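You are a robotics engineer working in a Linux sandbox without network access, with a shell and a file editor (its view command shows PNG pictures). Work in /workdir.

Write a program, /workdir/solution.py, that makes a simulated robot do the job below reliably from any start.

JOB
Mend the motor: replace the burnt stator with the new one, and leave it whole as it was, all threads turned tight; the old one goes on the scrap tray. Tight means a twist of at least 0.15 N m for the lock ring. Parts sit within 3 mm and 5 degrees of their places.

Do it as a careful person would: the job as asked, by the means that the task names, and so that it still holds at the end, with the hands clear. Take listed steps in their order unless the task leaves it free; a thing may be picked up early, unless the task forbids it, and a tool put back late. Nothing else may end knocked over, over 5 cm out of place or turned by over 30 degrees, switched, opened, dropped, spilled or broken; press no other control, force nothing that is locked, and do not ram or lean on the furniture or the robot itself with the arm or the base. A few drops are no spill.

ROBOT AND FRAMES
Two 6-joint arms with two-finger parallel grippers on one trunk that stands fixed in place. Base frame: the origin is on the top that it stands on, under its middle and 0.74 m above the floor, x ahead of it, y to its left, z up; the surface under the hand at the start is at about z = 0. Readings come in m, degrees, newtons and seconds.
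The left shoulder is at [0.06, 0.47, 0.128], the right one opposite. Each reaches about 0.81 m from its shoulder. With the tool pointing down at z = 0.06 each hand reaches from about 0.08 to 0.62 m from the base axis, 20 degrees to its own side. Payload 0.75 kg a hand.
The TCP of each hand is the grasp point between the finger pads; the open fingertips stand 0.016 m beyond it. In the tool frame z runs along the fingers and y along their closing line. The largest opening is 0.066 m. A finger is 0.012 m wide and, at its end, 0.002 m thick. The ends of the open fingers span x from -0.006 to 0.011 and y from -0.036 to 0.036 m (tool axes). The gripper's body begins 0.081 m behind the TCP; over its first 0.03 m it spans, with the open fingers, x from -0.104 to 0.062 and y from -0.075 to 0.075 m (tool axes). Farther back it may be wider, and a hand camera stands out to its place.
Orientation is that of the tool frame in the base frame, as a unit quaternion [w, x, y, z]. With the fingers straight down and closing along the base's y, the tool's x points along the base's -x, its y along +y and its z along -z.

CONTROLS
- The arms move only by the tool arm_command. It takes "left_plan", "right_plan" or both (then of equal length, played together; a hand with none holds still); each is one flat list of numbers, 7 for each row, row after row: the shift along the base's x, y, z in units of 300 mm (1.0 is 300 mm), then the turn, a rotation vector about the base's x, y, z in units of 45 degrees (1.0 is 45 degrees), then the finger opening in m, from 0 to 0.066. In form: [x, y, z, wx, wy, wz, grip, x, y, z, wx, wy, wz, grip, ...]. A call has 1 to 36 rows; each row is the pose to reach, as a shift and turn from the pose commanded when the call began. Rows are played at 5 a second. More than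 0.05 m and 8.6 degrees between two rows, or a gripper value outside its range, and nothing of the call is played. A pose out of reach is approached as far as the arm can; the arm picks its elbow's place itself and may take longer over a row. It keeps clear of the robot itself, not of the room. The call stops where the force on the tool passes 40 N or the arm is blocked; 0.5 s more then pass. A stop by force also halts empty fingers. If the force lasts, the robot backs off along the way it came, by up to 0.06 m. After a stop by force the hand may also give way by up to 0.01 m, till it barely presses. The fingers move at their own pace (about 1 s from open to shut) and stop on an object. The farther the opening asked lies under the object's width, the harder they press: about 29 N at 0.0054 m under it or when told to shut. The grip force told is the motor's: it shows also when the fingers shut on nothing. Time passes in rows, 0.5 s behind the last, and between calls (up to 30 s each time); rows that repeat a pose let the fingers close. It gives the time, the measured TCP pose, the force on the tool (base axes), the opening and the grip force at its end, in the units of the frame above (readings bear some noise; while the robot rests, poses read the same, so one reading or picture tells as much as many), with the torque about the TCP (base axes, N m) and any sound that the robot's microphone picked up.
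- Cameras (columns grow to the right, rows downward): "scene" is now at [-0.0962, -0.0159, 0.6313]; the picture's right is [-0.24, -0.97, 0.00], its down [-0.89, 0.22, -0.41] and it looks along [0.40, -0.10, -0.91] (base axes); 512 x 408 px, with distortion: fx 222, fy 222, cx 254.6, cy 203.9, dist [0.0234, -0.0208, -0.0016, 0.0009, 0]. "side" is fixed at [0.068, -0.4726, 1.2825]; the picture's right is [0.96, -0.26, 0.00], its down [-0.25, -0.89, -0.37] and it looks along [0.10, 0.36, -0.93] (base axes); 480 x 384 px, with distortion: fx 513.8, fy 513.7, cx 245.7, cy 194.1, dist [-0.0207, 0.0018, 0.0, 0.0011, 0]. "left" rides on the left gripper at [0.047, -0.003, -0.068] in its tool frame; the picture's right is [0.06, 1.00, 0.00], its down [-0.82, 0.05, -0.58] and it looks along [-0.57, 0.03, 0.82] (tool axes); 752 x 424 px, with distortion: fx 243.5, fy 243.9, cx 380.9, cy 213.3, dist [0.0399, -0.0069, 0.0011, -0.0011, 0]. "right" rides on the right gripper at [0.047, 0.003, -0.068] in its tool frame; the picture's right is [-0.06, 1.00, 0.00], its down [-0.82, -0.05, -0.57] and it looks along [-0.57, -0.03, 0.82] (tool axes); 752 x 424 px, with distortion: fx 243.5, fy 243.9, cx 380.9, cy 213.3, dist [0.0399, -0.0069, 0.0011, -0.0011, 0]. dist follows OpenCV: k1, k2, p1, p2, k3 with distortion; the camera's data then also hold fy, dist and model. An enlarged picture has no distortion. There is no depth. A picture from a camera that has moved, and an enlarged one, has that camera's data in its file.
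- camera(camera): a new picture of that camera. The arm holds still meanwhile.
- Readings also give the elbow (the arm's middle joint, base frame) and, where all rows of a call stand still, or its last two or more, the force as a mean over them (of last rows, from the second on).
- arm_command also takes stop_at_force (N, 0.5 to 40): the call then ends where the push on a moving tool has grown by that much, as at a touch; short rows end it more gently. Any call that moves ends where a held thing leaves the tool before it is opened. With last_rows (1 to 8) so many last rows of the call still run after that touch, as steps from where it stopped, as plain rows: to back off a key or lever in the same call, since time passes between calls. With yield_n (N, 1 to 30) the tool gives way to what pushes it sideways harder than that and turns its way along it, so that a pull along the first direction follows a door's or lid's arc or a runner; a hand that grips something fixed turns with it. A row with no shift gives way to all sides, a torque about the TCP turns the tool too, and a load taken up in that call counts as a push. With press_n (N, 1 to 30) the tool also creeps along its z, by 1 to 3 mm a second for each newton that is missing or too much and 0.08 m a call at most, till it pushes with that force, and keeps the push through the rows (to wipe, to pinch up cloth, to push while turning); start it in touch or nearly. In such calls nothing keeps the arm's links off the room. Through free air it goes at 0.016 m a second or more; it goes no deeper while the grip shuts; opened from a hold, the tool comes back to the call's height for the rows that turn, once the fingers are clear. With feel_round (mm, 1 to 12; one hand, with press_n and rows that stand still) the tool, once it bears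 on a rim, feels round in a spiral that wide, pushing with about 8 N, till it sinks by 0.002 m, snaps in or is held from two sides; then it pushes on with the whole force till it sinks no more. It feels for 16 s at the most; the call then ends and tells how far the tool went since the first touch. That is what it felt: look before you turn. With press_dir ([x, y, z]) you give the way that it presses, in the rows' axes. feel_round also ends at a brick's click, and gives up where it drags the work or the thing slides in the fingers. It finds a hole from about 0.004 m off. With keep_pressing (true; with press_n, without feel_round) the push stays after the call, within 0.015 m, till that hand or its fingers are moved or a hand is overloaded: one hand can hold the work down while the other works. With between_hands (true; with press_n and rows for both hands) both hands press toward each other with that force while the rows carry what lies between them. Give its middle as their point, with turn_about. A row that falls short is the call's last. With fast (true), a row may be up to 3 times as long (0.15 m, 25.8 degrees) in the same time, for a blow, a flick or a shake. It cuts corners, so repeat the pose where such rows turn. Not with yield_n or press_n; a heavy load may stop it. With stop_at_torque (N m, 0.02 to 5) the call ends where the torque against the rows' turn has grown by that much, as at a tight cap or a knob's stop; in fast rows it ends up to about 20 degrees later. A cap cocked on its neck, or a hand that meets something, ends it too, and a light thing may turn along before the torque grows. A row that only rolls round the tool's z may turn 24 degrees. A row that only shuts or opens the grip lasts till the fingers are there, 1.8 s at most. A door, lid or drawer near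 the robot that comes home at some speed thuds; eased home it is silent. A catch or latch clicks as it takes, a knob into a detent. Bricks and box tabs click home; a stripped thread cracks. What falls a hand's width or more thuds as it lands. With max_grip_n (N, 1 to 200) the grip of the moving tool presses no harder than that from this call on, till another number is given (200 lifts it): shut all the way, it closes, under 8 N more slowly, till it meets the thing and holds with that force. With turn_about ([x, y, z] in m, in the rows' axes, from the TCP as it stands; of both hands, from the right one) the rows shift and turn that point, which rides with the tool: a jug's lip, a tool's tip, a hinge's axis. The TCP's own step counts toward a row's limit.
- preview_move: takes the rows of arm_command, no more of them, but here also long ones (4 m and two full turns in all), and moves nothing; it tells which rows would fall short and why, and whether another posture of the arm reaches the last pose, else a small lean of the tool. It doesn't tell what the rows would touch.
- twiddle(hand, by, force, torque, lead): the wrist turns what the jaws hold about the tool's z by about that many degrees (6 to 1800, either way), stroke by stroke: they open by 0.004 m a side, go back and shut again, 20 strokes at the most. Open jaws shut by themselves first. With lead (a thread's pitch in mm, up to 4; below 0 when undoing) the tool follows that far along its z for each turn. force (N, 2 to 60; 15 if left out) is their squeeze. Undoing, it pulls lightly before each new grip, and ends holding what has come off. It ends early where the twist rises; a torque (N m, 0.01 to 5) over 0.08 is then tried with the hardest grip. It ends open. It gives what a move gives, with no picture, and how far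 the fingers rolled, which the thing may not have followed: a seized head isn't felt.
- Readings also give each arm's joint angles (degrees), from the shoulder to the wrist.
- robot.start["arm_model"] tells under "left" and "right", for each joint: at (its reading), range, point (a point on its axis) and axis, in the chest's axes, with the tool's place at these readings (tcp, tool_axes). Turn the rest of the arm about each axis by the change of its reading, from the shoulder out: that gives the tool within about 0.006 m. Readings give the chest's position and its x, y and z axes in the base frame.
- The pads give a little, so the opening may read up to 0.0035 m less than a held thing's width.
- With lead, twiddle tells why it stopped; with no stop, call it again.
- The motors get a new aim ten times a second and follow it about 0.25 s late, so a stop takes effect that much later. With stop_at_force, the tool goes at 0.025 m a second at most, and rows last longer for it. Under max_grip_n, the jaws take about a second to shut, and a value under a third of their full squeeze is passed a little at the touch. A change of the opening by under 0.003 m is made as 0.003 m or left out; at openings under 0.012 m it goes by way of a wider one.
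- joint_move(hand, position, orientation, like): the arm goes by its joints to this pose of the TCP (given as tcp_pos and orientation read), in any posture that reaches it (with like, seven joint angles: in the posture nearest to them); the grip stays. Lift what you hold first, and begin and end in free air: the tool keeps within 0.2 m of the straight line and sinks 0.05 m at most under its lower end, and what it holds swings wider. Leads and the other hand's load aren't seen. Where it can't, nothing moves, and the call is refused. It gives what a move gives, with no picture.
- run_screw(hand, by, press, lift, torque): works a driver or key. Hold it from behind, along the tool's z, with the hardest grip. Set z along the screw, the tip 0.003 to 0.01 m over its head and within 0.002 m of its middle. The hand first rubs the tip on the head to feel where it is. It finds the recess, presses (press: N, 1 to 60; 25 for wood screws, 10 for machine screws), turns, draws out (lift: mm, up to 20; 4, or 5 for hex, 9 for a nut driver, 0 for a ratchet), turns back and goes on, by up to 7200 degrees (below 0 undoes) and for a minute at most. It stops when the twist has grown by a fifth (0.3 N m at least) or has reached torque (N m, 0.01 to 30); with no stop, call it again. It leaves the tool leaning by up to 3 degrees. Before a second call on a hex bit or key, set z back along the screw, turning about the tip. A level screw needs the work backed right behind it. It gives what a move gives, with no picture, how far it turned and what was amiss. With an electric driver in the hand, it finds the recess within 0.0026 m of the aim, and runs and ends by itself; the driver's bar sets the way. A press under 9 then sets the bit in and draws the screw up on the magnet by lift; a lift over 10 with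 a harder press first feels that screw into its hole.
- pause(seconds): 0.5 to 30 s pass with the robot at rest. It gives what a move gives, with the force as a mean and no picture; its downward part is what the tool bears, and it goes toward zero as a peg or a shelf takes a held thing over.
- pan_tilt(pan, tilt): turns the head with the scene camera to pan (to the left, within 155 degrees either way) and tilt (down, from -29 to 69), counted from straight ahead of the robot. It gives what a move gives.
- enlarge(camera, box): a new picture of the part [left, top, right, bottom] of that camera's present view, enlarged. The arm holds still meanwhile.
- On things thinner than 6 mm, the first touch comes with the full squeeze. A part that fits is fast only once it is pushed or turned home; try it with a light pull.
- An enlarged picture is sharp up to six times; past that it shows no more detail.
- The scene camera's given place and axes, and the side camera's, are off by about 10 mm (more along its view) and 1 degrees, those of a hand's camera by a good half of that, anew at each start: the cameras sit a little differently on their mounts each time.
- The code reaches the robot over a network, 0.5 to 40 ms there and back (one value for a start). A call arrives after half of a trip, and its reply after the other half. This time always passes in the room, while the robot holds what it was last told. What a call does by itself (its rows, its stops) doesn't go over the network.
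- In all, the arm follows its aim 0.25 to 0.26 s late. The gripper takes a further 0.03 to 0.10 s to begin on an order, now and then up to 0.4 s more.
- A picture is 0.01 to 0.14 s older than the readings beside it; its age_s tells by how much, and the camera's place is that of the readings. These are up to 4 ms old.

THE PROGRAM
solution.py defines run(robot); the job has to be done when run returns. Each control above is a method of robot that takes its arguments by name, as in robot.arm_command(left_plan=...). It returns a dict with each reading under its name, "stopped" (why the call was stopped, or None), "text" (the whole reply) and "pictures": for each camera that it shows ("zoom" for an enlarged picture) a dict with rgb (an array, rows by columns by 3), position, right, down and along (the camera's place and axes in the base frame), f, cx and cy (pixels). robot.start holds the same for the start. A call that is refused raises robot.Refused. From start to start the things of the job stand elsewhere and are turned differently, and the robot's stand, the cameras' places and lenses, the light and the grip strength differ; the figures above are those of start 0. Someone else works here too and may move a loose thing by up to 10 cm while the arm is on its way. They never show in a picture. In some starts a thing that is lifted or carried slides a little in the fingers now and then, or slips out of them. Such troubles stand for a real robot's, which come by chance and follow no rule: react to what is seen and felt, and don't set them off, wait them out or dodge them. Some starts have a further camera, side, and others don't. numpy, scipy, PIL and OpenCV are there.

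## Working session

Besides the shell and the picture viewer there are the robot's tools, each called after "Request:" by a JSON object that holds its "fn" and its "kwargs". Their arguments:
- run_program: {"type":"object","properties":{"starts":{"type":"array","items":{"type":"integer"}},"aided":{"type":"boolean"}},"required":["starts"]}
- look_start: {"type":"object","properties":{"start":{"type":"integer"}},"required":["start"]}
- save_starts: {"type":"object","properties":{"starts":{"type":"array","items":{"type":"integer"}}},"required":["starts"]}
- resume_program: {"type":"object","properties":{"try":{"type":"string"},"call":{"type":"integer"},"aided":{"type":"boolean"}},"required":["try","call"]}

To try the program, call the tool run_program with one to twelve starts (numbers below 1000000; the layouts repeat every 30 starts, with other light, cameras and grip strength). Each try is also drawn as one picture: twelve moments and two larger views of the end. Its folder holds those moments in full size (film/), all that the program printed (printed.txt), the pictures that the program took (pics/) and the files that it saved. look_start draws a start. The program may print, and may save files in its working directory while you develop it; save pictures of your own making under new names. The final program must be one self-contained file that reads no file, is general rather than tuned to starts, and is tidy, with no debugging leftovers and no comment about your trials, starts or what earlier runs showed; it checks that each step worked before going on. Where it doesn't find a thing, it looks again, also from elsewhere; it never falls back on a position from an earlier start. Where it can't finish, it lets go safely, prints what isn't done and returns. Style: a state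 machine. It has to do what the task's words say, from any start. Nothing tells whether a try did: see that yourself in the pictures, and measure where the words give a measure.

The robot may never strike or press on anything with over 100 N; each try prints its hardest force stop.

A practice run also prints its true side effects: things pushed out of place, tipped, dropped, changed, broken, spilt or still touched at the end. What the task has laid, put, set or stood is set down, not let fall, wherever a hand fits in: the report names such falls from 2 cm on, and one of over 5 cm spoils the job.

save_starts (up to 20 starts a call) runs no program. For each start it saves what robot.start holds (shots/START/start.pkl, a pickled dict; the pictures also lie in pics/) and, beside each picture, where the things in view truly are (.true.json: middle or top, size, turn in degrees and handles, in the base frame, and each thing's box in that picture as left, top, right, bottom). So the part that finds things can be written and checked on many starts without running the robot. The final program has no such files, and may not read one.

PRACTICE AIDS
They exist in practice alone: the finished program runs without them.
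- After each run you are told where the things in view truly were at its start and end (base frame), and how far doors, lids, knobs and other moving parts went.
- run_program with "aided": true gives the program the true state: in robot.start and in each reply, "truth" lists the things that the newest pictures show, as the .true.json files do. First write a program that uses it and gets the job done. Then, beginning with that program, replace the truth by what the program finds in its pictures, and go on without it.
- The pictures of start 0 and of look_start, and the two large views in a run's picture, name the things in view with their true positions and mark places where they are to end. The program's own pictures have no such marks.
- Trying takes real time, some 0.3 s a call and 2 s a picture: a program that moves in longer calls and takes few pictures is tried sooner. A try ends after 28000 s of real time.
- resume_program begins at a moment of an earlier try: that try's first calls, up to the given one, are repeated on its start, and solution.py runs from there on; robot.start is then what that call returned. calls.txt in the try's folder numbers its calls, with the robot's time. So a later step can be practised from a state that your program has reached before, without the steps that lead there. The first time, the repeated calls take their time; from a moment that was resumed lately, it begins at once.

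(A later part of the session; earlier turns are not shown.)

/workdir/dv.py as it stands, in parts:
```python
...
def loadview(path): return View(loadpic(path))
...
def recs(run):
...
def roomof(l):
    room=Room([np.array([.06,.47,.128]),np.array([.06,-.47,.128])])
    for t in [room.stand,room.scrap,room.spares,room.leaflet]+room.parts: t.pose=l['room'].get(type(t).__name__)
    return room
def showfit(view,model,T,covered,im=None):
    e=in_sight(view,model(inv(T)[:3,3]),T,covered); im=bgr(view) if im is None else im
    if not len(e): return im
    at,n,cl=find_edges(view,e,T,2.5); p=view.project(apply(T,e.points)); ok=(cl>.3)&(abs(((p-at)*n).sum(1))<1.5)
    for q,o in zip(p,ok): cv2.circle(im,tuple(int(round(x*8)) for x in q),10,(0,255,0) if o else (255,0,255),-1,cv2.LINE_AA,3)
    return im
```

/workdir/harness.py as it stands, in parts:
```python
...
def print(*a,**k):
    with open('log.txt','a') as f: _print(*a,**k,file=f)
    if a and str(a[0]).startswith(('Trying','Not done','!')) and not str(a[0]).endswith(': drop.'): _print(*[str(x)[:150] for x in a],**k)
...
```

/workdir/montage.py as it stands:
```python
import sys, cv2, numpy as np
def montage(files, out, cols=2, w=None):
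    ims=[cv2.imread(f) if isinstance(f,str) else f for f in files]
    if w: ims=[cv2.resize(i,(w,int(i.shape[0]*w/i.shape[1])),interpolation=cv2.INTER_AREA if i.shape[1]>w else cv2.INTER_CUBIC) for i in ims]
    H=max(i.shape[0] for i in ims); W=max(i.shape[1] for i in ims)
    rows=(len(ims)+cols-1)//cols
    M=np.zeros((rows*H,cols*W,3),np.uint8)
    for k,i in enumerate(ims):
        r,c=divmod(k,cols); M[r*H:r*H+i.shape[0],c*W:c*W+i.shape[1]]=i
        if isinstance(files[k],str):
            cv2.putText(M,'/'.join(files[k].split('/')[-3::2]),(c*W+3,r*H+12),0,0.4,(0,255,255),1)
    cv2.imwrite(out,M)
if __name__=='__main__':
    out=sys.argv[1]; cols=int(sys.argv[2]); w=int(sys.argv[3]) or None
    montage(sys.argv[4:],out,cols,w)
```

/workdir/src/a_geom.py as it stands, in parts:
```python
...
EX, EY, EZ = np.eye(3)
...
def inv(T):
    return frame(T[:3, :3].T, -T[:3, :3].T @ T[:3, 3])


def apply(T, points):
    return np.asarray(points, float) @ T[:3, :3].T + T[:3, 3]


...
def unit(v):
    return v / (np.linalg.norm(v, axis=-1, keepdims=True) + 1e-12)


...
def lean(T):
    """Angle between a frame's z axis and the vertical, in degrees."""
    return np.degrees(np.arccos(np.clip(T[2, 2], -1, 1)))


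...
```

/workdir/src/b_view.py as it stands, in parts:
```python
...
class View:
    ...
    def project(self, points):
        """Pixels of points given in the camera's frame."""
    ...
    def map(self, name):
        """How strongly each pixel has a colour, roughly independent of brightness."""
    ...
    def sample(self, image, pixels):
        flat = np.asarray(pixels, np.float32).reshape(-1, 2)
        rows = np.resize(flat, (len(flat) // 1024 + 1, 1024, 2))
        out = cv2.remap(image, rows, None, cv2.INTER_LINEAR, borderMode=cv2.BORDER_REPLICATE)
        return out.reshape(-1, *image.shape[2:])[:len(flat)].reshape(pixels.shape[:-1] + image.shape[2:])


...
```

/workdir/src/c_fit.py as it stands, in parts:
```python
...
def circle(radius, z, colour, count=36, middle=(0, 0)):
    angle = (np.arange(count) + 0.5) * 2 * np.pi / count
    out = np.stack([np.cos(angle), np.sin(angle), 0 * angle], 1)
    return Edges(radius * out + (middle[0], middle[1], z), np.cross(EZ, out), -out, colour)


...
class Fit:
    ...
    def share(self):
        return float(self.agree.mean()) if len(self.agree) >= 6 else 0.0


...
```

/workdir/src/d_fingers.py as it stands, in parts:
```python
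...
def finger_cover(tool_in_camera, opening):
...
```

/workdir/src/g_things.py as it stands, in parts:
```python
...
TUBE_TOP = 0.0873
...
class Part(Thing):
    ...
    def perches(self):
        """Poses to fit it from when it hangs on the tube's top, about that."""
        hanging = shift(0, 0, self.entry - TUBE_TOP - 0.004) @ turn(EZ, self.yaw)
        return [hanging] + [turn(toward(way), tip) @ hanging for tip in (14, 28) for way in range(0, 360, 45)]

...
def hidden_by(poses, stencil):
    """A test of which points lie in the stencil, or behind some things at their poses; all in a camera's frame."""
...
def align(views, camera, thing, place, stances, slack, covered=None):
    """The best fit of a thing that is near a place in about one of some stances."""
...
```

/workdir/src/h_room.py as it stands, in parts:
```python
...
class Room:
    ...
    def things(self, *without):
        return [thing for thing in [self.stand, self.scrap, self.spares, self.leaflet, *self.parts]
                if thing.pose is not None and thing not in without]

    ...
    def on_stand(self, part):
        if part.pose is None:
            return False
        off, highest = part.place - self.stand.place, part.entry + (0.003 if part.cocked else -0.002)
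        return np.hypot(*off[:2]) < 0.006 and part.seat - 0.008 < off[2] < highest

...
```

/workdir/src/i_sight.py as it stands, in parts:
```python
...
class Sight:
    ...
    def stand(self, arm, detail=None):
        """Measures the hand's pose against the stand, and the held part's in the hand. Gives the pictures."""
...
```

Request:
{"fn": "run_program", "kwargs": {"starts": [6030,6031,6032,6034,6036,6038,6040,6041,6042,6043,6044,6046], "aided": true}}

```text
start 6030: the program ran to its end; ended at 766 s after 624 calls; force stops 0; side effects: none; picture: runs/077_start6030/film.png
truly, at the start (base frame, m): thrust stand middle [0.205, 0.009, 0.043], turned -43.0 degrees; new stator middle [0.314, 0.251, 0.012], turned -85.0 degrees; lock ring middle [0.205, 0.009, 0.08], turned -43.0 degrees; propeller rotor middle [0.205, 0.009, 0.087], turned -43.0 degrees; wire guard middle [0.205, 0.009, 0.085], turned -43.0 degrees; scrap tray top [0.316, -0.287, 0.004], turned -76.0 degrees; scrap tray middle [0.316, -0.287, 0.014], turned -76.0 degrees; spares tray middle [0.314, 0.251, 0.007], turned -85.0 degrees; motor leaflet middle [0.544, 0.072, 0.133], turned -84.0 degrees
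truly, at the end (base frame, m): thrust stand middle [0.205, 0.011, 0.043], turned -43.0 degrees; new stator middle [0.205, 0.01, 0.069], turned -43.0 degrees; lock ring middle [0.205, 0.011, 0.08], turned -84.0 degrees; propeller rotor middle [0.205, 0.011, 0.087], turned -45.0 degrees; wire guard middle [0.205, 0.011, 0.085], turned -44.0 degrees; burnt stator middle [0.324, -0.287, 0.012], turned -136.0 degrees; scrap tray top [0.316, -0.287, 0.004], turned -76.0 degrees; scrap tray middle [0.316, -0.287, 0.014], turned -76.0 degrees; spares tray middle [0.314, 0.251, 0.007], turned -85.0 degrees
!== END call 624 t=765.6 real 1224s cpu 57s

start 6031: the program ran to its end; ended at 853 s after 672 calls; force stops 0; side effects: none; picture: runs/077_start6031/film.png
truly, at the start (base frame, m): thrust stand middle [0.255, -0.013, 0.043], turned -128.0 degrees; new stator middle [0.309, 0.231, 0.012], turned -76.0 degrees; lock ring middle [0.255, -0.013, 0.08], turned -128.0 degrees; propeller rotor middle [0.255, -0.013, 0.087], turned -128.0 degrees; wire guard middle [0.255, -0.013, 0.085], turned -128.0 degrees; burnt stator middle [0.255, -0.013, 0.069], turned -128.0 degrees; scrap tray top [0.297, -0.264, 0.004], turned -81.0 degrees; spares tray middle [0.309, 0.231, 0.007], turned -76.0 degrees; motor leaflet middle [0.544, 0.068, 0.133], turned -86.0 degrees; scrap tray middle [0.297, -0.264, 0.014], turned -81.0 degrees
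truly, at the end (base frame, m): thrust stand middle [0.255, -0.014, 0.043], turned -128.0 degrees; new stator middle [0.255, -0.013, 0.069], turned -98.0 degrees; lock ring middle [0.255, -0.014, 0.08], turned -155.0 degrees; propeller rotor middle [0.255, -0.014, 0.087], turned -134.0 degrees; wire guard middle [0.255, -0.014, 0.085], turned -128.0 degrees; burnt stator middle [0.301, -0.263, 0.012], turned -150.0 degrees; scrap tray top [0.297, -0.264, 0.004], turned -81.0 degrees; scrap tray middle [0.297, -0.264, 0.014], turned -81.0 degrees; spares tray middle [0.309, 0.231, 0.007], turned -76.0 degrees
Trying to pull the rotor off: the left arm was stopped: stopped in row 15 (left hand): the held thing left the tool; the commanded pose is now the mea
!== END call 672 t=852.8 real 1318s cpu 90s

start 6032: the program ran to its end; ended at 748 s after 614 calls; force stops 0; side effects: none; picture: runs/077_start6032/film.png
truly, at the start (base frame, m): thrust stand middle [0.26, 0.059, 0.043], turned -76.0 degrees; new stator middle [0.365, 0.297, 0.012], turned -54.0 degrees; lock ring middle [0.26, 0.059, 0.08], turned -76.0 degrees; propeller rotor middle [0.26, 0.059, 0.087], turned -76.0 degrees; wire guard middle [0.26, 0.059, 0.085], turned -76.0 degrees; burnt stator middle [0.26, 0.059, 0.069], turned -76.0 degrees; scrap tray top [0.313, -0.227, 0.004], turned -74.0 degrees; motor leaflet middle [0.566, -0.033, 0.133], turned -96.0 degrees; spares tray middle [0.365, 0.297, 0.007], turned -54.0 degrees; scrap tray middle [0.313, -0.227, 0.014], turned -74.0 degrees
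truly, at the end (base frame, m): thrust stand middle [0.26, 0.059, 0.043], turned -76.0 degrees; new stator middle [0.261, 0.059, 0.069], turned -47.0 degrees; lock ring middle [0.26, 0.059, 0.08], turned 108.0 degrees; propeller rotor middle [0.26, 0.059, 0.087], turned -76.0 degrees; wire guard middle [0.26, 0.059, 0.085], turned -76.0 degrees; burnt stator middle [0.309, -0.224, 0.012], turned -120.0 degrees; scrap tray top [0.313, -0.227, 0.004], turned -74.0 degrees; spares tray middle [0.365, 0.297, 0.007], turned -54.0 degrees; scrap tray middle [0.313, -0.227, 0.014], turned -74.0 degrees
!== END call 614 t=748.1 real 1270s cpu 55s

start 6034: the program ran to its end; ended at 783 s after 638 calls; force stops 0; side effects: none; picture: runs/077_start6034/film.png
truly, at the start (base frame, m): thrust stand middle [0.197, -0.001, 0.043], turned -83.0 degrees; new stator middle [0.301, 0.214, 0.012], turned -96.0 degrees; propeller rotor middle [0.197, -0.001, 0.087], turned -83.0 degrees; wire guard middle [0.197, -0.001, 0.085], turned -83.0 degrees; scrap tray top [0.275, -0.26, 0.004], turned -110.0 degrees; motor leaflet middle [0.528, 0.027, 0.133], turned -79.0 degrees; scrap tray middle [0.275, -0.26, 0.014], turned -110.0 degrees; spares tray middle [0.301, 0.214, 0.007], turned -96.0 degrees
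truly, at the end (base frame, m): thrust stand middle [0.197, -0.001, 0.043], turned -83.0 degrees; new stator middle [0.197, -0.001, 0.069], turned -82.0 degrees; lock ring middle [0.197, -0.001, 0.08], turned -119.0 degrees; propeller rotor middle [0.197, -0.001, 0.087], turned -82.0 degrees; wire guard middle [0.197, -0.001, 0.085], turned -83.0 degrees; burnt stator middle [0.276, -0.262, 0.012], turned -75.0 degrees; scrap tray top [0.275, -0.26, 0.004], turned -110.0 degrees; scrap tray middle [0.275, -0.26, 0.014], turned -110.0 degrees; spares tray middle [0.301, 0.214, 0.007], turned -96.0 degrees
!== END call 638 t=782.7 real 1303s cpu 58s

start 6036: the program ran to its end; ended at 931 s after 748 calls; force stops 0; side effects: none; picture: runs/077_start6036/film.png
truly, at the start (base frame, m): thrust stand middle [0.204, -0.094, 0.043], turned -100.0 degrees; new stator middle [0.347, 0.223, 0.012], turned -73.0 degrees; propeller rotor middle [0.204, -0.094, 0.087], turned -100.0 degrees; wire guard middle [0.204, -0.094, 0.085], turned -100.0 degrees; scrap tray top [0.262, -0.297, 0.004], turned -84.0 degrees; scrap tray middle [0.262, -0.297, 0.014], turned -84.0 degrees; motor leaflet middle [0.476, -0.152, 0.133], turned -92.0 degrees; spares tray middle [0.347, 0.223, 0.007], turned -73.0 degrees
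truly, at the end (base frame, m): thrust stand middle [0.204, -0.094, 0.043], turned -100.0 degrees; new stator middle [0.204, -0.094, 0.069], turned -100.0 degrees; lock ring middle [0.204, -0.094, 0.08], turned -110.0 degrees; propeller rotor middle [0.204, -0.094, 0.087], turned 80.0 degrees; wire guard middle [0.204, -0.094, 0.085], turned -10.0 degrees; burnt stator middle [0.264, -0.299, 0.012], turned -131.0 degrees; scrap tray top [0.262, -0.298, 0.004], turned -85.0 degrees; scrap tray middle [0.262, -0.298, 0.014], turned -85.0 degrees; motor leaflet middle [0.476, -0.152, 0.133], turned -92.0 degrees; spares tray middle [0.347, 0.223, 0.007], turned -73.0 degrees
Trying to put the burnt stator on the scrap tray: the right arm was stopped: stopped in row 2 (right hand): the held thing left the tool; the commande
Trying to push the guard on: the wire guard wasn't heard to snap home.
!== END call 748 t=931.1 real 1528s cpu 94s

start 6038: the program ran to its end; ended at 778 s after 632 calls; force stops 0; side effects: none; picture: runs/077_start6038/film.png
truly, at the start (base frame, m): thrust stand middle [0.243, -0.026, 0.043], turned -114.0 degrees; new stator middle [0.295, 0.237, 0.012], turned -72.0 degrees; lock ring middle [0.243, -0.026, 0.08], turned -114.0 degrees; propeller rotor middle [0.243, -0.026, 0.087], turned -114.0 degrees; wire guard middle [0.243, -0.026, 0.085], turned -114.0 degrees; burnt stator middle [0.243, -0.026, 0.069], turned -114.0 degrees; scrap tray top [0.367, -0.334, 0.004], turned -83.0 degrees; motor leaflet middle [0.539, 0.036, 0.133], turned -83.0 degrees; spares tray middle [0.295, 0.237, 0.007], turned -72.0 degrees; scrap tray middle [0.367, -0.334, 0.014], turned -83.0 degrees
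truly, at the end (base frame, m): thrust stand middle [0.243, -0.026, 0.043], turned -114.0 degrees; new stator middle [0.243, -0.025, 0.069], turned -115.0 degrees; lock ring middle [0.243, -0.026, 0.08], turned 176.0 degrees; propeller rotor middle [0.243, -0.026, 0.087], turned -114.0 degrees; wire guard middle [0.243, -0.026, 0.085], turned -114.0 degrees; burnt stator middle [0.372, -0.333, 0.012], turned -150.0 degrees; scrap tray top [0.367, -0.334, 0.004], turned -83.0 degrees; scrap tray middle [0.367, -0.334, 0.014], turned -83.0 degrees; spares tray middle [0.295, 0.237, 0.007], turned -72.0 degrees
Trying to put the lock ring on: the lock ring isn't seen where it was expected.
!== END call 632 t=777.9 real 1215s cpu 64s

start 6040: the program ran to its end; ended at 780 s after 628 calls; force stops 0; side effects: none; picture: runs/077_start6040/film.png
truly, at the start (base frame, m): thrust stand middle [0.26, 0.037, 0.043], turned -93.0 degrees; new stator middle [0.275, 0.28, 0.012], turned -125.0 degrees; lock ring middle [0.26, 0.037, 0.08], turned -93.0 degrees; propeller rotor middle [0.26, 0.037, 0.087], turned -93.0 degrees; wire guard middle [0.26, 0.037, 0.085], turned -93.0 degrees; burnt stator middle [0.26, 0.037, 0.069], turned -93.0 degrees; scrap tray top [0.288, -0.206, 0.004], turned -98.0 degrees; motor leaflet middle [0.516, -0.085, 0.133], turned -93.0 degrees; scrap tray middle [0.288, -0.206, 0.014], turned -98.0 degrees; spares tray middle [0.275, 0.28, 0.007], turned -125.0 degrees
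truly, at the end (base frame, m): thrust stand middle [0.26, 0.037, 0.043], turned -93.0 degrees; new stator middle [0.26, 0.037, 0.069], turned -122.0 degrees; lock ring middle [0.26, 0.037, 0.08], turned 95.0 degrees; propeller rotor middle [0.26, 0.037, 0.087], turned -92.0 degrees; wire guard middle [0.26, 0.037, 0.085], turned -93.0 degrees; burnt stator middle [0.288, -0.206, 0.012], turned -91.0 degrees; scrap tray top [0.288, -0.206, 0.004], turned -98.0 degrees; spares tray middle [0.275, 0.28, 0.007], turned -125.0 degrees; scrap tray middle [0.288, -0.206, 0.014], turned -98.0 degrees; motor leaflet middle [0.516, -0.085, 0.133], turned -93.0 degrees
!== END call 628 t=779.8 real 1253s cpu 61s

start 6041: the program ran to its end; ended at 773 s after 637 calls; force stops 0; side effects: none; picture: runs/077_start6041/film.png
truly, at the start (base frame, m): thrust stand middle [0.285, -0.005, 0.043], turned -140.0 degrees; new stator middle [0.352, 0.252, 0.012], turned -65.0 degrees; lock ring middle [0.285, -0.005, 0.08], turned -140.0 degrees; propeller rotor middle [0.285, -0.005, 0.087], turned -140.0 degrees; wire guard middle [0.285, -0.005, 0.085], turned -140.0 degrees; burnt stator middle [0.285, -0.005, 0.069], turned -140.0 degrees; scrap tray top [0.278, -0.267, 0.004], turned -51.0 degrees; motor leaflet middle [0.554, -0.074, 0.133], turned -89.0 degrees; spares tray middle [0.352, 0.252, 0.007], turned -65.0 degrees; scrap tray middle [0.278, -0.267, 0.014], turned -51.0 degrees
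truly, at the end (base frame, m): thrust stand middle [0.285, -0.005, 0.043], turned -140.0 degrees; new stator middle [0.285, -0.006, 0.069], turned -111.0 degrees; lock ring middle [0.285, -0.005, 0.08], turned -169.0 degrees; propeller rotor middle [0.285, -0.005, 0.087], turned -143.0 degrees; wire guard middle [0.285, -0.005, 0.085], turned -140.0 degrees; burnt stator middle [0.281, -0.272, 0.012], turned -161.0 degrees; scrap tray top [0.278, -0.267, 0.004], turned -51.0 degrees; scrap tray middle [0.278, -0.267, 0.014], turned -51.0 degrees; spares tray middle [0.352, 0.252, 0.007], turned -65.0 degrees
!== END call 637 t=773.1 real 1280s cpu 56s

start 6042: the program ran to its end; ended at 806 s after 651 calls; force stops 0; side effects: none; picture: runs/077_start6042/film.png
truly, at the start (base frame, m): thrust stand middle [0.196, 0.067, 0.043], turned -110.0 degrees; new stator middle [0.247, 0.282, 0.012], turned -76.0 degrees; lock ring middle [0.196, 0.067, 0.08], turned -110.0 degrees; propeller rotor middle [0.196, 0.067, 0.087], turned -110.0 degrees; wire guard middle [0.196, 0.067, 0.085], turned -110.0 degrees; scrap tray top [0.212, -0.177, 0.004], turned -86.0 degrees; motor leaflet middle [0.466, 0.085, 0.133], turned -91.0 degrees; spares tray middle [0.247, 0.282, 0.007], turned -76.0 degrees; scrap tray middle [0.212, -0.177, 0.014], turned -86.0 degrees
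truly, at the end (base frame, m): thrust stand middle [0.196, 0.067, 0.043], turned -110.0 degrees; new stator middle [0.196, 0.066, 0.069], turned 11.0 degrees; lock ring middle [0.196, 0.067, 0.08], turned -33.0 degrees; propeller rotor middle [0.196, 0.067, 0.087], turned -109.0 degrees; wire guard middle [0.196, 0.067, 0.085], turned -110.0 degrees; burnt stator middle [0.213, -0.178, 0.012], turned -136.0 degrees; scrap tray top [0.212, -0.177, 0.004], turned -86.0 degrees; spares tray middle [0.247, 0.282, 0.007], turned -76.0 degrees; scrap tray middle [0.212, -0.177, 0.014], turned -86.0 degrees; motor leaflet middle [0.466, 0.085, 0.133], turned -91.0 degrees
Trying to put the lock ring on: the lock ring isn't seen where it was expected.
!== END call 651 t=806.5 real 1338s cpu 64s

start 6043: the program ran to its end; ended at 783 s after 607 calls; force stops 0; side effects: none; picture: runs/077_start6043/film.png
truly, at the start (base frame, m): thrust stand middle [0.306, -0.054, 0.043], turned -102.0 degrees; new stator middle [0.343, 0.178, 0.012], turned -109.0 degrees; lock ring middle [0.306, -0.054, 0.08], turned -102.0 degrees; propeller rotor middle [0.306, -0.054, 0.087], turned -102.0 degrees; wire guard middle [0.306, -0.054, 0.085], turned -102.0 degrees; burnt stator middle [0.306, -0.054, 0.069], turned -102.0 degrees; scrap tray top [0.288, -0.309, 0.004], turned -73.0 degrees; scrap tray middle [0.288, -0.309, 0.014], turned -73.0 degrees; spares tray middle [0.343, 0.178, 0.007], turned -109.0 degrees; motor leaflet middle [0.558, -0.03, 0.133], turned -87.0 degrees
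truly, at the end (base frame, m): thrust stand middle [0.306, -0.054, 0.043], turned -102.0 degrees; new stator middle [0.306, -0.055, 0.069], turned -131.0 degrees; lock ring middle [0.306, -0.054, 0.08], turned -134.0 degrees; propeller rotor middle [0.306, -0.054, 0.087], turned -101.0 degrees; wire guard middle [0.306, -0.054, 0.085], turned -102.0 degrees; burnt stator middle [0.287, -0.31, 0.012], turned -135.0 degrees; scrap tray top [0.288, -0.309, 0.004], turned -73.0 degrees; scrap tray middle [0.288, -0.309, 0.014], turned -73.0 degrees; spares tray middle [0.342, 0.178, 0.007], turned -109.0 degrees
!== END call 607 t=783.1 real 1318s cpu 82s

start 6044: the program ran to its end; ended at 742 s after 594 calls; force stops 0; side effects: none; picture: runs/077_start6044/film.png
truly, at the start (base frame, m): thrust stand middle [0.263, 0.073, 0.043], turned -122.0 degrees; new stator middle [0.337, 0.332, 0.012], turned -109.0 degrees; lock ring middle [0.263, 0.073, 0.08], turned -122.0 degrees; propeller rotor middle [0.263, 0.073, 0.087], turned -122.0 degrees; wire guard middle [0.263, 0.073, 0.085], turned -122.0 degrees; burnt stator middle [0.263, 0.073, 0.069], turned -122.0 degrees; scrap tray top [0.38, -0.225, 0.004], turned -102.0 degrees; spares tray middle [0.337, 0.332, 0.007], turned -109.0 degrees; motor leaflet middle [0.542, 0.094, 0.133], turned -95.0 degrees; scrap tray middle [0.38, -0.225, 0.014], turned -102.0 degrees
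truly, at the end (base frame, m): thrust stand middle [0.263, 0.073, 0.043], turned -122.0 degrees; new stator middle [0.264, 0.073, 0.069], turned -151.0 degrees; lock ring middle [0.263, 0.073, 0.08], turned -168.0 degrees; propeller rotor middle [0.263, 0.073, 0.087], turned -122.0 degrees; wire guard middle [0.263, 0.073, 0.085], turned -122.0 degrees; burnt stator middle [0.381, -0.225, 0.012], turned -149.0 degrees; scrap tray top [0.38, -0.225, 0.004], turned -102.0 degrees; spares tray middle [0.337, 0.332, 0.007], turned -109.0 degrees; scrap tray middle [0.38, -0.225, 0.014], turned -102.0 degrees
!== END call 594 t=741.8 real 1201s cpu 55s

start 6046: the program ran to its end; ended at 815 s after 641 calls; force stops 0; side effects: none; picture: runs/077_start6046/film.png
truly, at the start (base frame, m): thrust stand middle [0.202, 0.023, 0.043], turned -115.0 degrees; new stator middle [0.24, 0.258, 0.012], turned -98.0 degrees; propeller rotor middle [0.202, 0.023, 0.087], turned -115.0 degrees; wire guard middle [0.202, 0.023, 0.085], turned -115.0 degrees; scrap tray top [0.168, -0.249, 0.004], turned -122.0 degrees; motor leaflet middle [0.464, 0.005, 0.133], turned -88.0 degrees; spares tray middle [0.24, 0.258, 0.007], turned -98.0 degrees; scrap tray middle [0.168, -0.249, 0.014], turned -122.0 degrees
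truly, at the end (base frame, m): thrust stand middle [0.202, 0.023, 0.043], turned -115.0 degrees; new stator middle [0.202, 0.023, 0.069], turned -114.0 degrees; lock ring middle [0.202, 0.023, 0.08], turned 3.0 degrees; propeller rotor middle [0.202, 0.023, 0.087], turned -115.0 degrees; wire guard middle [0.202, 0.023, 0.085], turned -115.0 degrees; burnt stator middle [0.172, -0.246, 0.012], turned -70.0 degrees; scrap tray top [0.168, -0.249, 0.004], turned -122.0 degrees; spares tray middle [0.24, 0.258, 0.007], turned -98.0 degrees; scrap tray middle [0.168, -0.249, 0.014], turned -122.0 degrees
!== END call 641 t=815.3 real 1338s cpu 50s
```

```bash
cd /workdir && for s in 6038 6042; do grep -B7 -A8 "^Trying" runs/077_start$s/log.txt | cut -c1-220; echo; done; grep -B14 -A22 "^Trying to push the guard" runs/077_start6036/log.txt | cut -c1-330
```

```text
  [270] release: l tip=[253.1 -14.3  69. ] roll=-2 lean=[-0.7 -8.8] F=[-1.8  3.7 -3.5] w=0.0291 part=[252.8 -13.3  63.8] lean 0.8 yaw -24.4
  [272] stand: 0.90/2 corr [-0.   0.2 -0.3] [-0.1  0.  -0. ] thrust stand [252.8 -13.5  -0. ] yaw -24.4 <true -1 bel -0>
  [272] locate: True 0.80/1 shown 0.88 new stator [252.8 -13.5  62.7] yaw -26.0 <true -1 bel -2> moved [ 0.   0.  -1.1]
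== RING_ON call 272 t=379.5 real 597s cpu 45s
  [276] fly: miss [ -2.9  -2.5 -11. ] l tip=[372.7 472.7 261. ] roll=-1 lean=[ 0.  -1.2] F=[5.2 0.9 1.9] w=0.0441
  [278] fly: miss [-0.9  0.2 -0. ] r tip=[ 463.3 -510.8   53.6] roll=-18 lean=[-0.1 -0.1] F=[ 1.7 -0.1  3. ] w=0.0657
  [280] search: right False 0.97/6 shown 0.21 lock ring [ 462.4 -510.6    1.1] yaw -128.4 moved [0. 0. 0.]
Trying to put the lock ring on: the lock ring isn't seen where it was expected.
== RECOVER call 280 t=397.3 real 616s cpu 46s
  [286] fly: miss [-3.3 -1.3 -2.9] r tip=[ 425.8 -505.2  202.9] roll=-0 lean=[ 0.5 -0.4] F=[ 7.5 -0.3  2.6] w=0.0657
  [288] search: right True 1.00/6 shown 1.00 lock ring [ 522.6 -454.2    1.3] yaw -128.4 moved [60.2 56.4  0.3]
== RING_ON call 288 t=405.5 real 624s cpu 47s
  [291] fly: miss [-1.1 -0.5 -1. ] r tip=[ 523.6 -453.7   54.8] roll=5 lean=[ 0.1 -0.3] F=[1.2 0.6 2.8] w=0.0657
  [293] search: right True 0.97/6 shown 1.00 lock ring [ 521.9 -456.9    1. ] yaw -128.4 moved [-0.7 -2.7 -0.3]
  [297] locate: True 0.99/1 shown 1.00 lock ring [ 521.5 -457.1    0.5] yaw -128.3 moved [-0.3 -0.3 -0.5]
  [301] grip: 135 tilt 0 w 0.024 hold [ 0.9 -1.3  0.6] r tip=[ 522.3 -455.7    3.7] roll=5 lean=[ 0.6 -0.2] F=[-5.   0.5  1.6] w=0.022 part=[ 521.5 -457.1    0.5] lean 0.0 yaw -128.3

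  [282] release: l tip=[208.1  63.1  70. ] roll=65 lean=[-0.5  1.2] F=[-3.   6.9 -3.5] w=0.029 part=[208.4  62.9  63.6] lean 0.8 yaw 70.4
  [284] stand: 0.89/2 corr [ 0.3 -0.2  0.1] [0.  0.2 0.1] thrust stand [208.7  63.4  -0. ] yaw -19.6 <true 1 bel 0>
  [284] locate: True 0.89/1 shown 0.88 new stator [208.7  63.4  62.9] yaw 70.8 <true 1 bel 0> moved [ 0.   0.  -0.7]
== RING_ON call 284 t=399.7 real 642s cpu 42s
  [288] fly: miss [ 0.3 -0.2 -0.8] l tip=[298.6 172.6  55. ] roll=140 lean=[-0.   0.2] F=[-0.2 -1.7  3.5] w=0.066
  [290] search: left True 0.97/6 shown 1.00 lock ring [296.1 174.3   1.7] yaw -61.7 moved [-2.8  2.   0. ]
  [294] locate: False 0.02/7 shown 1.00 lock ring [296.1 174.3   1.7] yaw -61.7 moved [0. 0. 0.]
Trying to put the lock ring on: the lock ring isn't seen where it was expected.
== RECOVER call 294 t=410.8 real 661s cpu 44s
  [300] fly: miss [-0.6 -0.6  1.9] l tip=[209.3  64.  127.8] roll=1 lean=[-0.3  0.3] F=[-2.3  7.  -2.1] w=0.066
  [302] stand: 0.87/2 corr [ 0.6  1.1 -0.1] [ 0.4 -0.3  0.1] thrust stand [208.7  63.4  -0. ] yaw -19.6
  [302] locate: False 0.53/7 shown 1.00 lock ring [208.7  63.4  77.2] yaw -61.7 moved [0. 0. 0.]
  [302] perched: False 0.72/54 shown 1.00 lock ring [208.7  63.4  77.2] yaw -61.7 lean 0
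  [304] fly: miss [-0.7  2.2 -5.5] l tip=[271.8 203.4 205.5] roll=0 lean=[ 0.2 -0.7] F=[ 3.5 -4.9  2.9] w=0.066
  [306] search: left True 1.00/6 shown 1.00 lock ring [356.8 239.9   1.4] yaw -61.7 moved [60.7 65.6 -0.3]
== RING_ON call 306 t=428.1 real 681s cpu 47s

  [643] grip: 45 tilt 0 w 0.024 hold [ 0.3 -0.7 -0.7] r tip=[ 375.6 -538.4  126.3] roll=-45 lean=[0.8 0.1] F=[-2.7  1.3  0.6] w=0.0232 part=[ 374.9 -538.5   -1. ] lean 0.0 yaw -102.4
  [646] fly: miss [-0.2 -4.1 -0.3] r tip=[ 205.5 -105.1  264.6] roll=-34 lean=[1. 0.] F=[-4.5 -7.5 -8. ] w=0.0232 part=[ 205.5 -105.3  137.3] lean 0.3 yaw -11.0
  [647] hold: 0.43 [ 0.1 -1.6  0.3] [ 1.  -0.5 -0. ] r tip=[ 205.5 -105.1  264.6] roll=-34 lean=[1. 0.] F=[-4.5 -7.5 -8. ] w=0.0232 part=[ 206.3 -106.7  137. ] lean 0.9 yaw -11.0
  [648] hold: 0.40 [-0.   0.1 -0.1] [-0.  0. -0.] r tip=[ 205.5 -105.1  264.6] roll=-34 lean=[1. 0.] F=[-4.5 -7.5 -8. ] w=0.0232 part=[ 206.3 -106.6  137.2] lean 0.9 yaw -10.9
  [648] stand: 0.86/56 corr [-1.4  0.3 -0.8] [0.5 0.4 0.2] thrust stand [ 205.5 -109.9   -0. ] yaw -11.0
  [651] hold: 0.50 [-0.1 -0.1  0. ] [ 0.  -0.1  0.1] r tip=[ 207.2 -112.7  161.2] roll=-33 lean=[1.4 0.4] F=[1.  2.9 1.2] w=0.0232 part=[ 206.9 -114.    33.7] lean 0.5 yaw -11.4
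  [652] hold: 0.46 [ 0.2  0.4 -0.2] [-0.1  0.1 -0.1] r tip=[ 207.2 -112.7  161.2] roll=-33 lean=[1.4 0.4] F=[1.  2.9 1.2] w=0.0232 part=[ 206.6 -113.8   33.9] lean 0.3 yaw -11.3
  [652] stand: 0.95/56 corr [-0.3 -1.2  0.5] [ 0.1  0.2 -0.1] thrust stand [ 205.5 -109.9   -0. ] yaw -11.0
  [656] hold: 0.50 [ 0.1 -0.1  0.2] [ 0.  -0.   0.1] r tip=[ 207.3 -109.7  157.4] roll=-33 lean=[2.1 0.2] F=[1.5 2.  0.2] w=0.0232 part=[ 206.1 -109.4   29.9] lean 0.6 yaw -11.0
  [657] hold: 0.47 [-0.   0.2 -0.2] [-0.1  0.  -0.1] r tip=[ 207.3 -109.7  157.4] roll=-33 lean=[2.1 0.2] F=[1.5 2.  0.2] w=0.0232 part=[ 206.  -109.2   30.1] lean 0.6 yaw -10.9
  [657] stand: 0.93/56 corr [-0.1 -0.5  0.1] [ 0.1 -0.2  0.1] thrust stand [ 205.5 -109.9   -0. ] yaw -11.0
  [667] enter: True (-0.1,0.6,4.8)1 (-0.5,-0.1,2.5)1 (0.1,-0.1,-0.4)1 (0.4,0.6,-0.7)1 (1.2,-1.2,-1.9)1 (-0.3,-0.4,-1.9)0 (-0.3,-0.3,-2.0)0 (-0.4,-0.5,-2.3)0 (0.6,0.9,-3.6)1 (-0.1,-0.4,-5.0)0
  [692] feel: True 18.7:0 16.5:1 15.0:0 14.1:4 13.7:5 12.9:10 12.8:11 12.4:15 2.5:1 1.0:3 0.1:7 -0.2:8 -0.2:14 -0.1:15 -0.2:16 -0.1:16 -0.3:19 -0.2:19 -0.2:19 -0.4:24 -0.7:24 -2.6:25 -3.1:27 -3.3:30 -3.4:36
  [695] release: r tip=[ 207.3 -109.1  124.4] roll=-33 lean=[ 3.7 -1.9] F=[-0.4 -0.2 -3.1] w=0.0236 part=[ 207.9 -103.2   -2.8] lean 3.2 yaw -10.9
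Trying to push the guard on: the wire guard wasn't heard to snap home.
== RECOVER call 695 t=877.5 real 1433s cpu 91s
== GUARD_ON call 699 t=882.6 real 1437s cpu 91s
  [702] fly: miss [ 0.5 -0.3 -2.1] r tip=[ 204.9 -109.6  192.1] roll=-33 lean=[ 0.1 -0.2] F=[-2.4 -7.4 -3. ] w=0.0656
  [703] stand: 0.82/2 corr [ 0.1  0.5 -0.2] [-0.1  0.1 -0. ] thrust stand [ 205.5 -109.9   -0. ] yaw -11.0
  [707] stand: 0.89/2 corr [-0.  -0.2  0.1] [-0.  -0.1 -0.1] thrust stand [ 205.5 -109.9   -0. ] yaw -11.0
  [707] locate: True 0.92/34 shown 0.58 wire guard [ 206.1 -109.4    0.1] yaw -55.9 moved [  0.6   0.5 -11.9]
  [711] grip: 45 tilt 0 w 0.024 hold [-0.   0.4 -0.4] r tip=[ 206.  -109.8  127.7] roll=-79 lean=[0.1 0.3] F=[-1.9 -3.3 -0.2] w=0.0232 part=[ 206.1 -109.4    0.1] lean 0.0 yaw -55.9
  [713] fly: miss [-1.3 -0.8  1.4] r tip=[ 207.  -109.5  263.2] roll=-34 lean=[0.1 0.5] F=[-2.1 -7.  -7. ] w=0.0232 part=[ 206.4 -109.4  135.6] lean 0.2 yaw -11.4
  [715] hold: 0.85 [ 0.7 -0.  -0.2] [0.  0.3 0.2] r tip=[ 207.  -109.5  263.2] roll=-34 lean=[0.1 0.5] F=[-2.1 -7.  -7. ] w=0.0232 part=[ 206.5 -110.   135.6] lean 0.2 yaw -11.4
  [715] stand: 0.90/6 corr [0.3 0.4 0.3] [0.  0.1 0. ] thrust stand [ 205.5 -109.9   -0. ] yaw -11.0
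  [719] hold: 0.86 [ 0.1  0.1 -0.1] [-0.1  0.1 -0. ] r tip=[ 202.7 -112.4  162.7] roll=-34 lean=[0.2 0.3] F=[1.6 1.4 0.7] w=0.0232 part=[ 203.  -112.1   35.1] lean 0.3 yaw -10.7
  [719] stand: 0.93/6 corr [-0.5 -0.9  0.1] [ 0.1 -0.1  0.1] thrust stand [ 205.5 -109.9   -0. ] yaw -11.0
  [724] hold: 0.86 [-0.1  0.1 -0.1] [-0. -0. -0.] r tip=[ 205.1 -109.9  159.2] roll=-34 lean=[0.5 0.1] F=[-2.6 -4.6 -2.8] w=0.0232 part=[ 205.5 -108.8   31.6] lean 0.6 yaw -10.9
  [724] stand: 0.92/6 corr [ 0.2  0.1 -0.1] [-0.  0. -0.] thrust stand [ 205.5 -109.9   -0. ] yaw -11.0
  [732] enter: True (-0.9,0.4,6.9)0 (0.5,-0.3,6.0)-1 (-1.2,0.1,3.9)0 (0.1,-1.1,2.3)0 (-0.5,-0.1,-0.1)-1 (0.2,0.4,-2.6)-0 (0.7,-0.1,-3.8)1 (0.5,-0.2,-6.4)1
      [741] heard: snap 'snap'
  [741] feel: True 16.9:1 15.1:2 13.3:3 13.1:8 13.0:10 12.5:12 12.5:15 12.6:14 12.4:16
  [744] release: r tip=[ 205.6 -109.7  139.5] roll=-34 lean=[ 1.3 -0.6] F=[ -3.7  -5.  -11.6] w=0.0232 part=[ 206.2 -106.2   12. ] lean 1.7 yaw -11.1
  [746] stand: 0.94/2 corr [-0.2  0.2  0.1] [-0.1  0.  -0. ] thrust stand [ 205.5 -109.9   -0. ] yaw -11.0
  [746] locate: True 0.92/1 shown 0.64 wire guard [ 205.5 -109.9   12.1] yaw -11.0 moved [0.  0.  0.1]
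== WITHDRAW call 746 t=924.9 real 1520s cpu 93s
  [748] fly: miss [-3.7  4.6 -6.7] r tip=[ 373.8 -474.5  256.7] roll=1 lean=[-0.  -0.6] F=[6.4 0.6 2.7] w=0.0382
```

```bash
cd /workdir && cat > t_x.py <<'EOF'
from dv import *
ims=[]
def bright(view,T):
    front = 0.0055 * unit(inv(T)[:3, 3] * (1, 1, 0))
    top=view.project(apply(T, front + np.array([0.081, 0.082, 0.083])[:, None] * EZ))
    face=view.project(apply(T,circle(.0043,TUBE_TOP,'',12).points))
    disc=view.project(apply(T,circle(.021,.055,'',24).points))
    f=lambda p:-view.sample(view.map('dark'),p)
    return f(top).mean()/np.percentile(f(disc),75), np.median(f(face))/np.percentile(f(disc),75)
def test(run,l,name):
    room=roomof(l); part=getattr(room,name); views=[loadview(f) for f in l['files']]
    cam=l['cam']; top=apply(room.stand.pose,TUBE_TOP*EZ)
    poses={o:inv(cam)@o.pose for o in room.things(part) if o.solids}
    hid=hidden_by(poses,finger_cover(l['tic'],l['opening']))
    fit=align(views,cam,part,top,part.perches(),[.003]*3+[10]*3,hid); P=cam@fit.pose; part.pose=P
    print(run,l['call'],name,'share %.2f shown %.2f'%(fit.share(),fit.shown),'d %.1f'%np.linalg.norm((P[:3,3]-top)*1000),'lean %.0f'%lean(P),room.on_stand(part),np.round(bright(views[-1],inv(cam)@room.stand.pose),2))
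    ims.append(cv2.resize(showfit(views[-1],part.model,fit.pose,hid),(376,212)))
test('runs/070_start6001',[l for l in recs('runs/070_start6001') if l['call']==232][-1],'old')
for run in sorted(glob.glob('runs/077*')):
    for l in recs(run):
        if l['tag']=='bare' or l['tag']=='perched' and l['thing']=='OldStator': test(run,l,'old')
ims+= [0*ims[0]]*(-len(ims)%4)
cv2.imwrite('v/a.png',np.vstack([np.hstack(ims[i:i+4]) for i in range(0,len(ims),4)]))
EOF
python3 t_x.py
```

```text
runs/070_start6001 232 old share 0.55 shown 1.00 d 3.4 lean 28 True [0.56 0.54]
runs/077_start6030 232 old share 0.15 shown 1.00 d 8.8 lean 20 False [0.82 0.85]
runs/077_start6031 255 old share 0.18 shown 1.00 d 9.5 lean 6 False [0.88 0.84]
runs/077_start6032 219 old share 0.08 shown 1.00 d 9.6 lean 26 False [0.72 0.75]
runs/077_start6034 236 old share 0.05 shown 1.00 d 8.6 lean 29 False [0.93 0.84]
runs/077_start6036 207 old share 0.10 shown 1.00 d 7.3 lean 16 False [0.84 0.83]
runs/077_start6036 286 old share 0.03 shown 1.00 d 9.7 lean 13 False [0.83 0.83]
runs/077_start6038 221 old share 0.07 shown 1.00 d 12.5 lean 27 False [0.83 0.81]
runs/077_start6040 229 old share 0.10 shown 1.00 d 13.1 lean 16 False [0.82 0.78]
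runs/077_start6041 225 old share 0.08 shown 1.00 d 4.1 lean 27 True [0.9  0.85]
runs/077_start6042 225 old share 0.08 shown 1.00 d 16.4 lean 20 False [0.86 0.84]
runs/077_start6043 219 old share 0.08 shown 1.00 d 8.4 lean 10 False [0.91 0.83]
runs/077_start6044 224 old share 0.12 shown 1.00 d 9.5 lean 20 False [0.79 0.76]
runs/077_start6046 247 old share 0.11 shown 1.00 d 8.3 lean 20 False [0.77 0.8 ]
```

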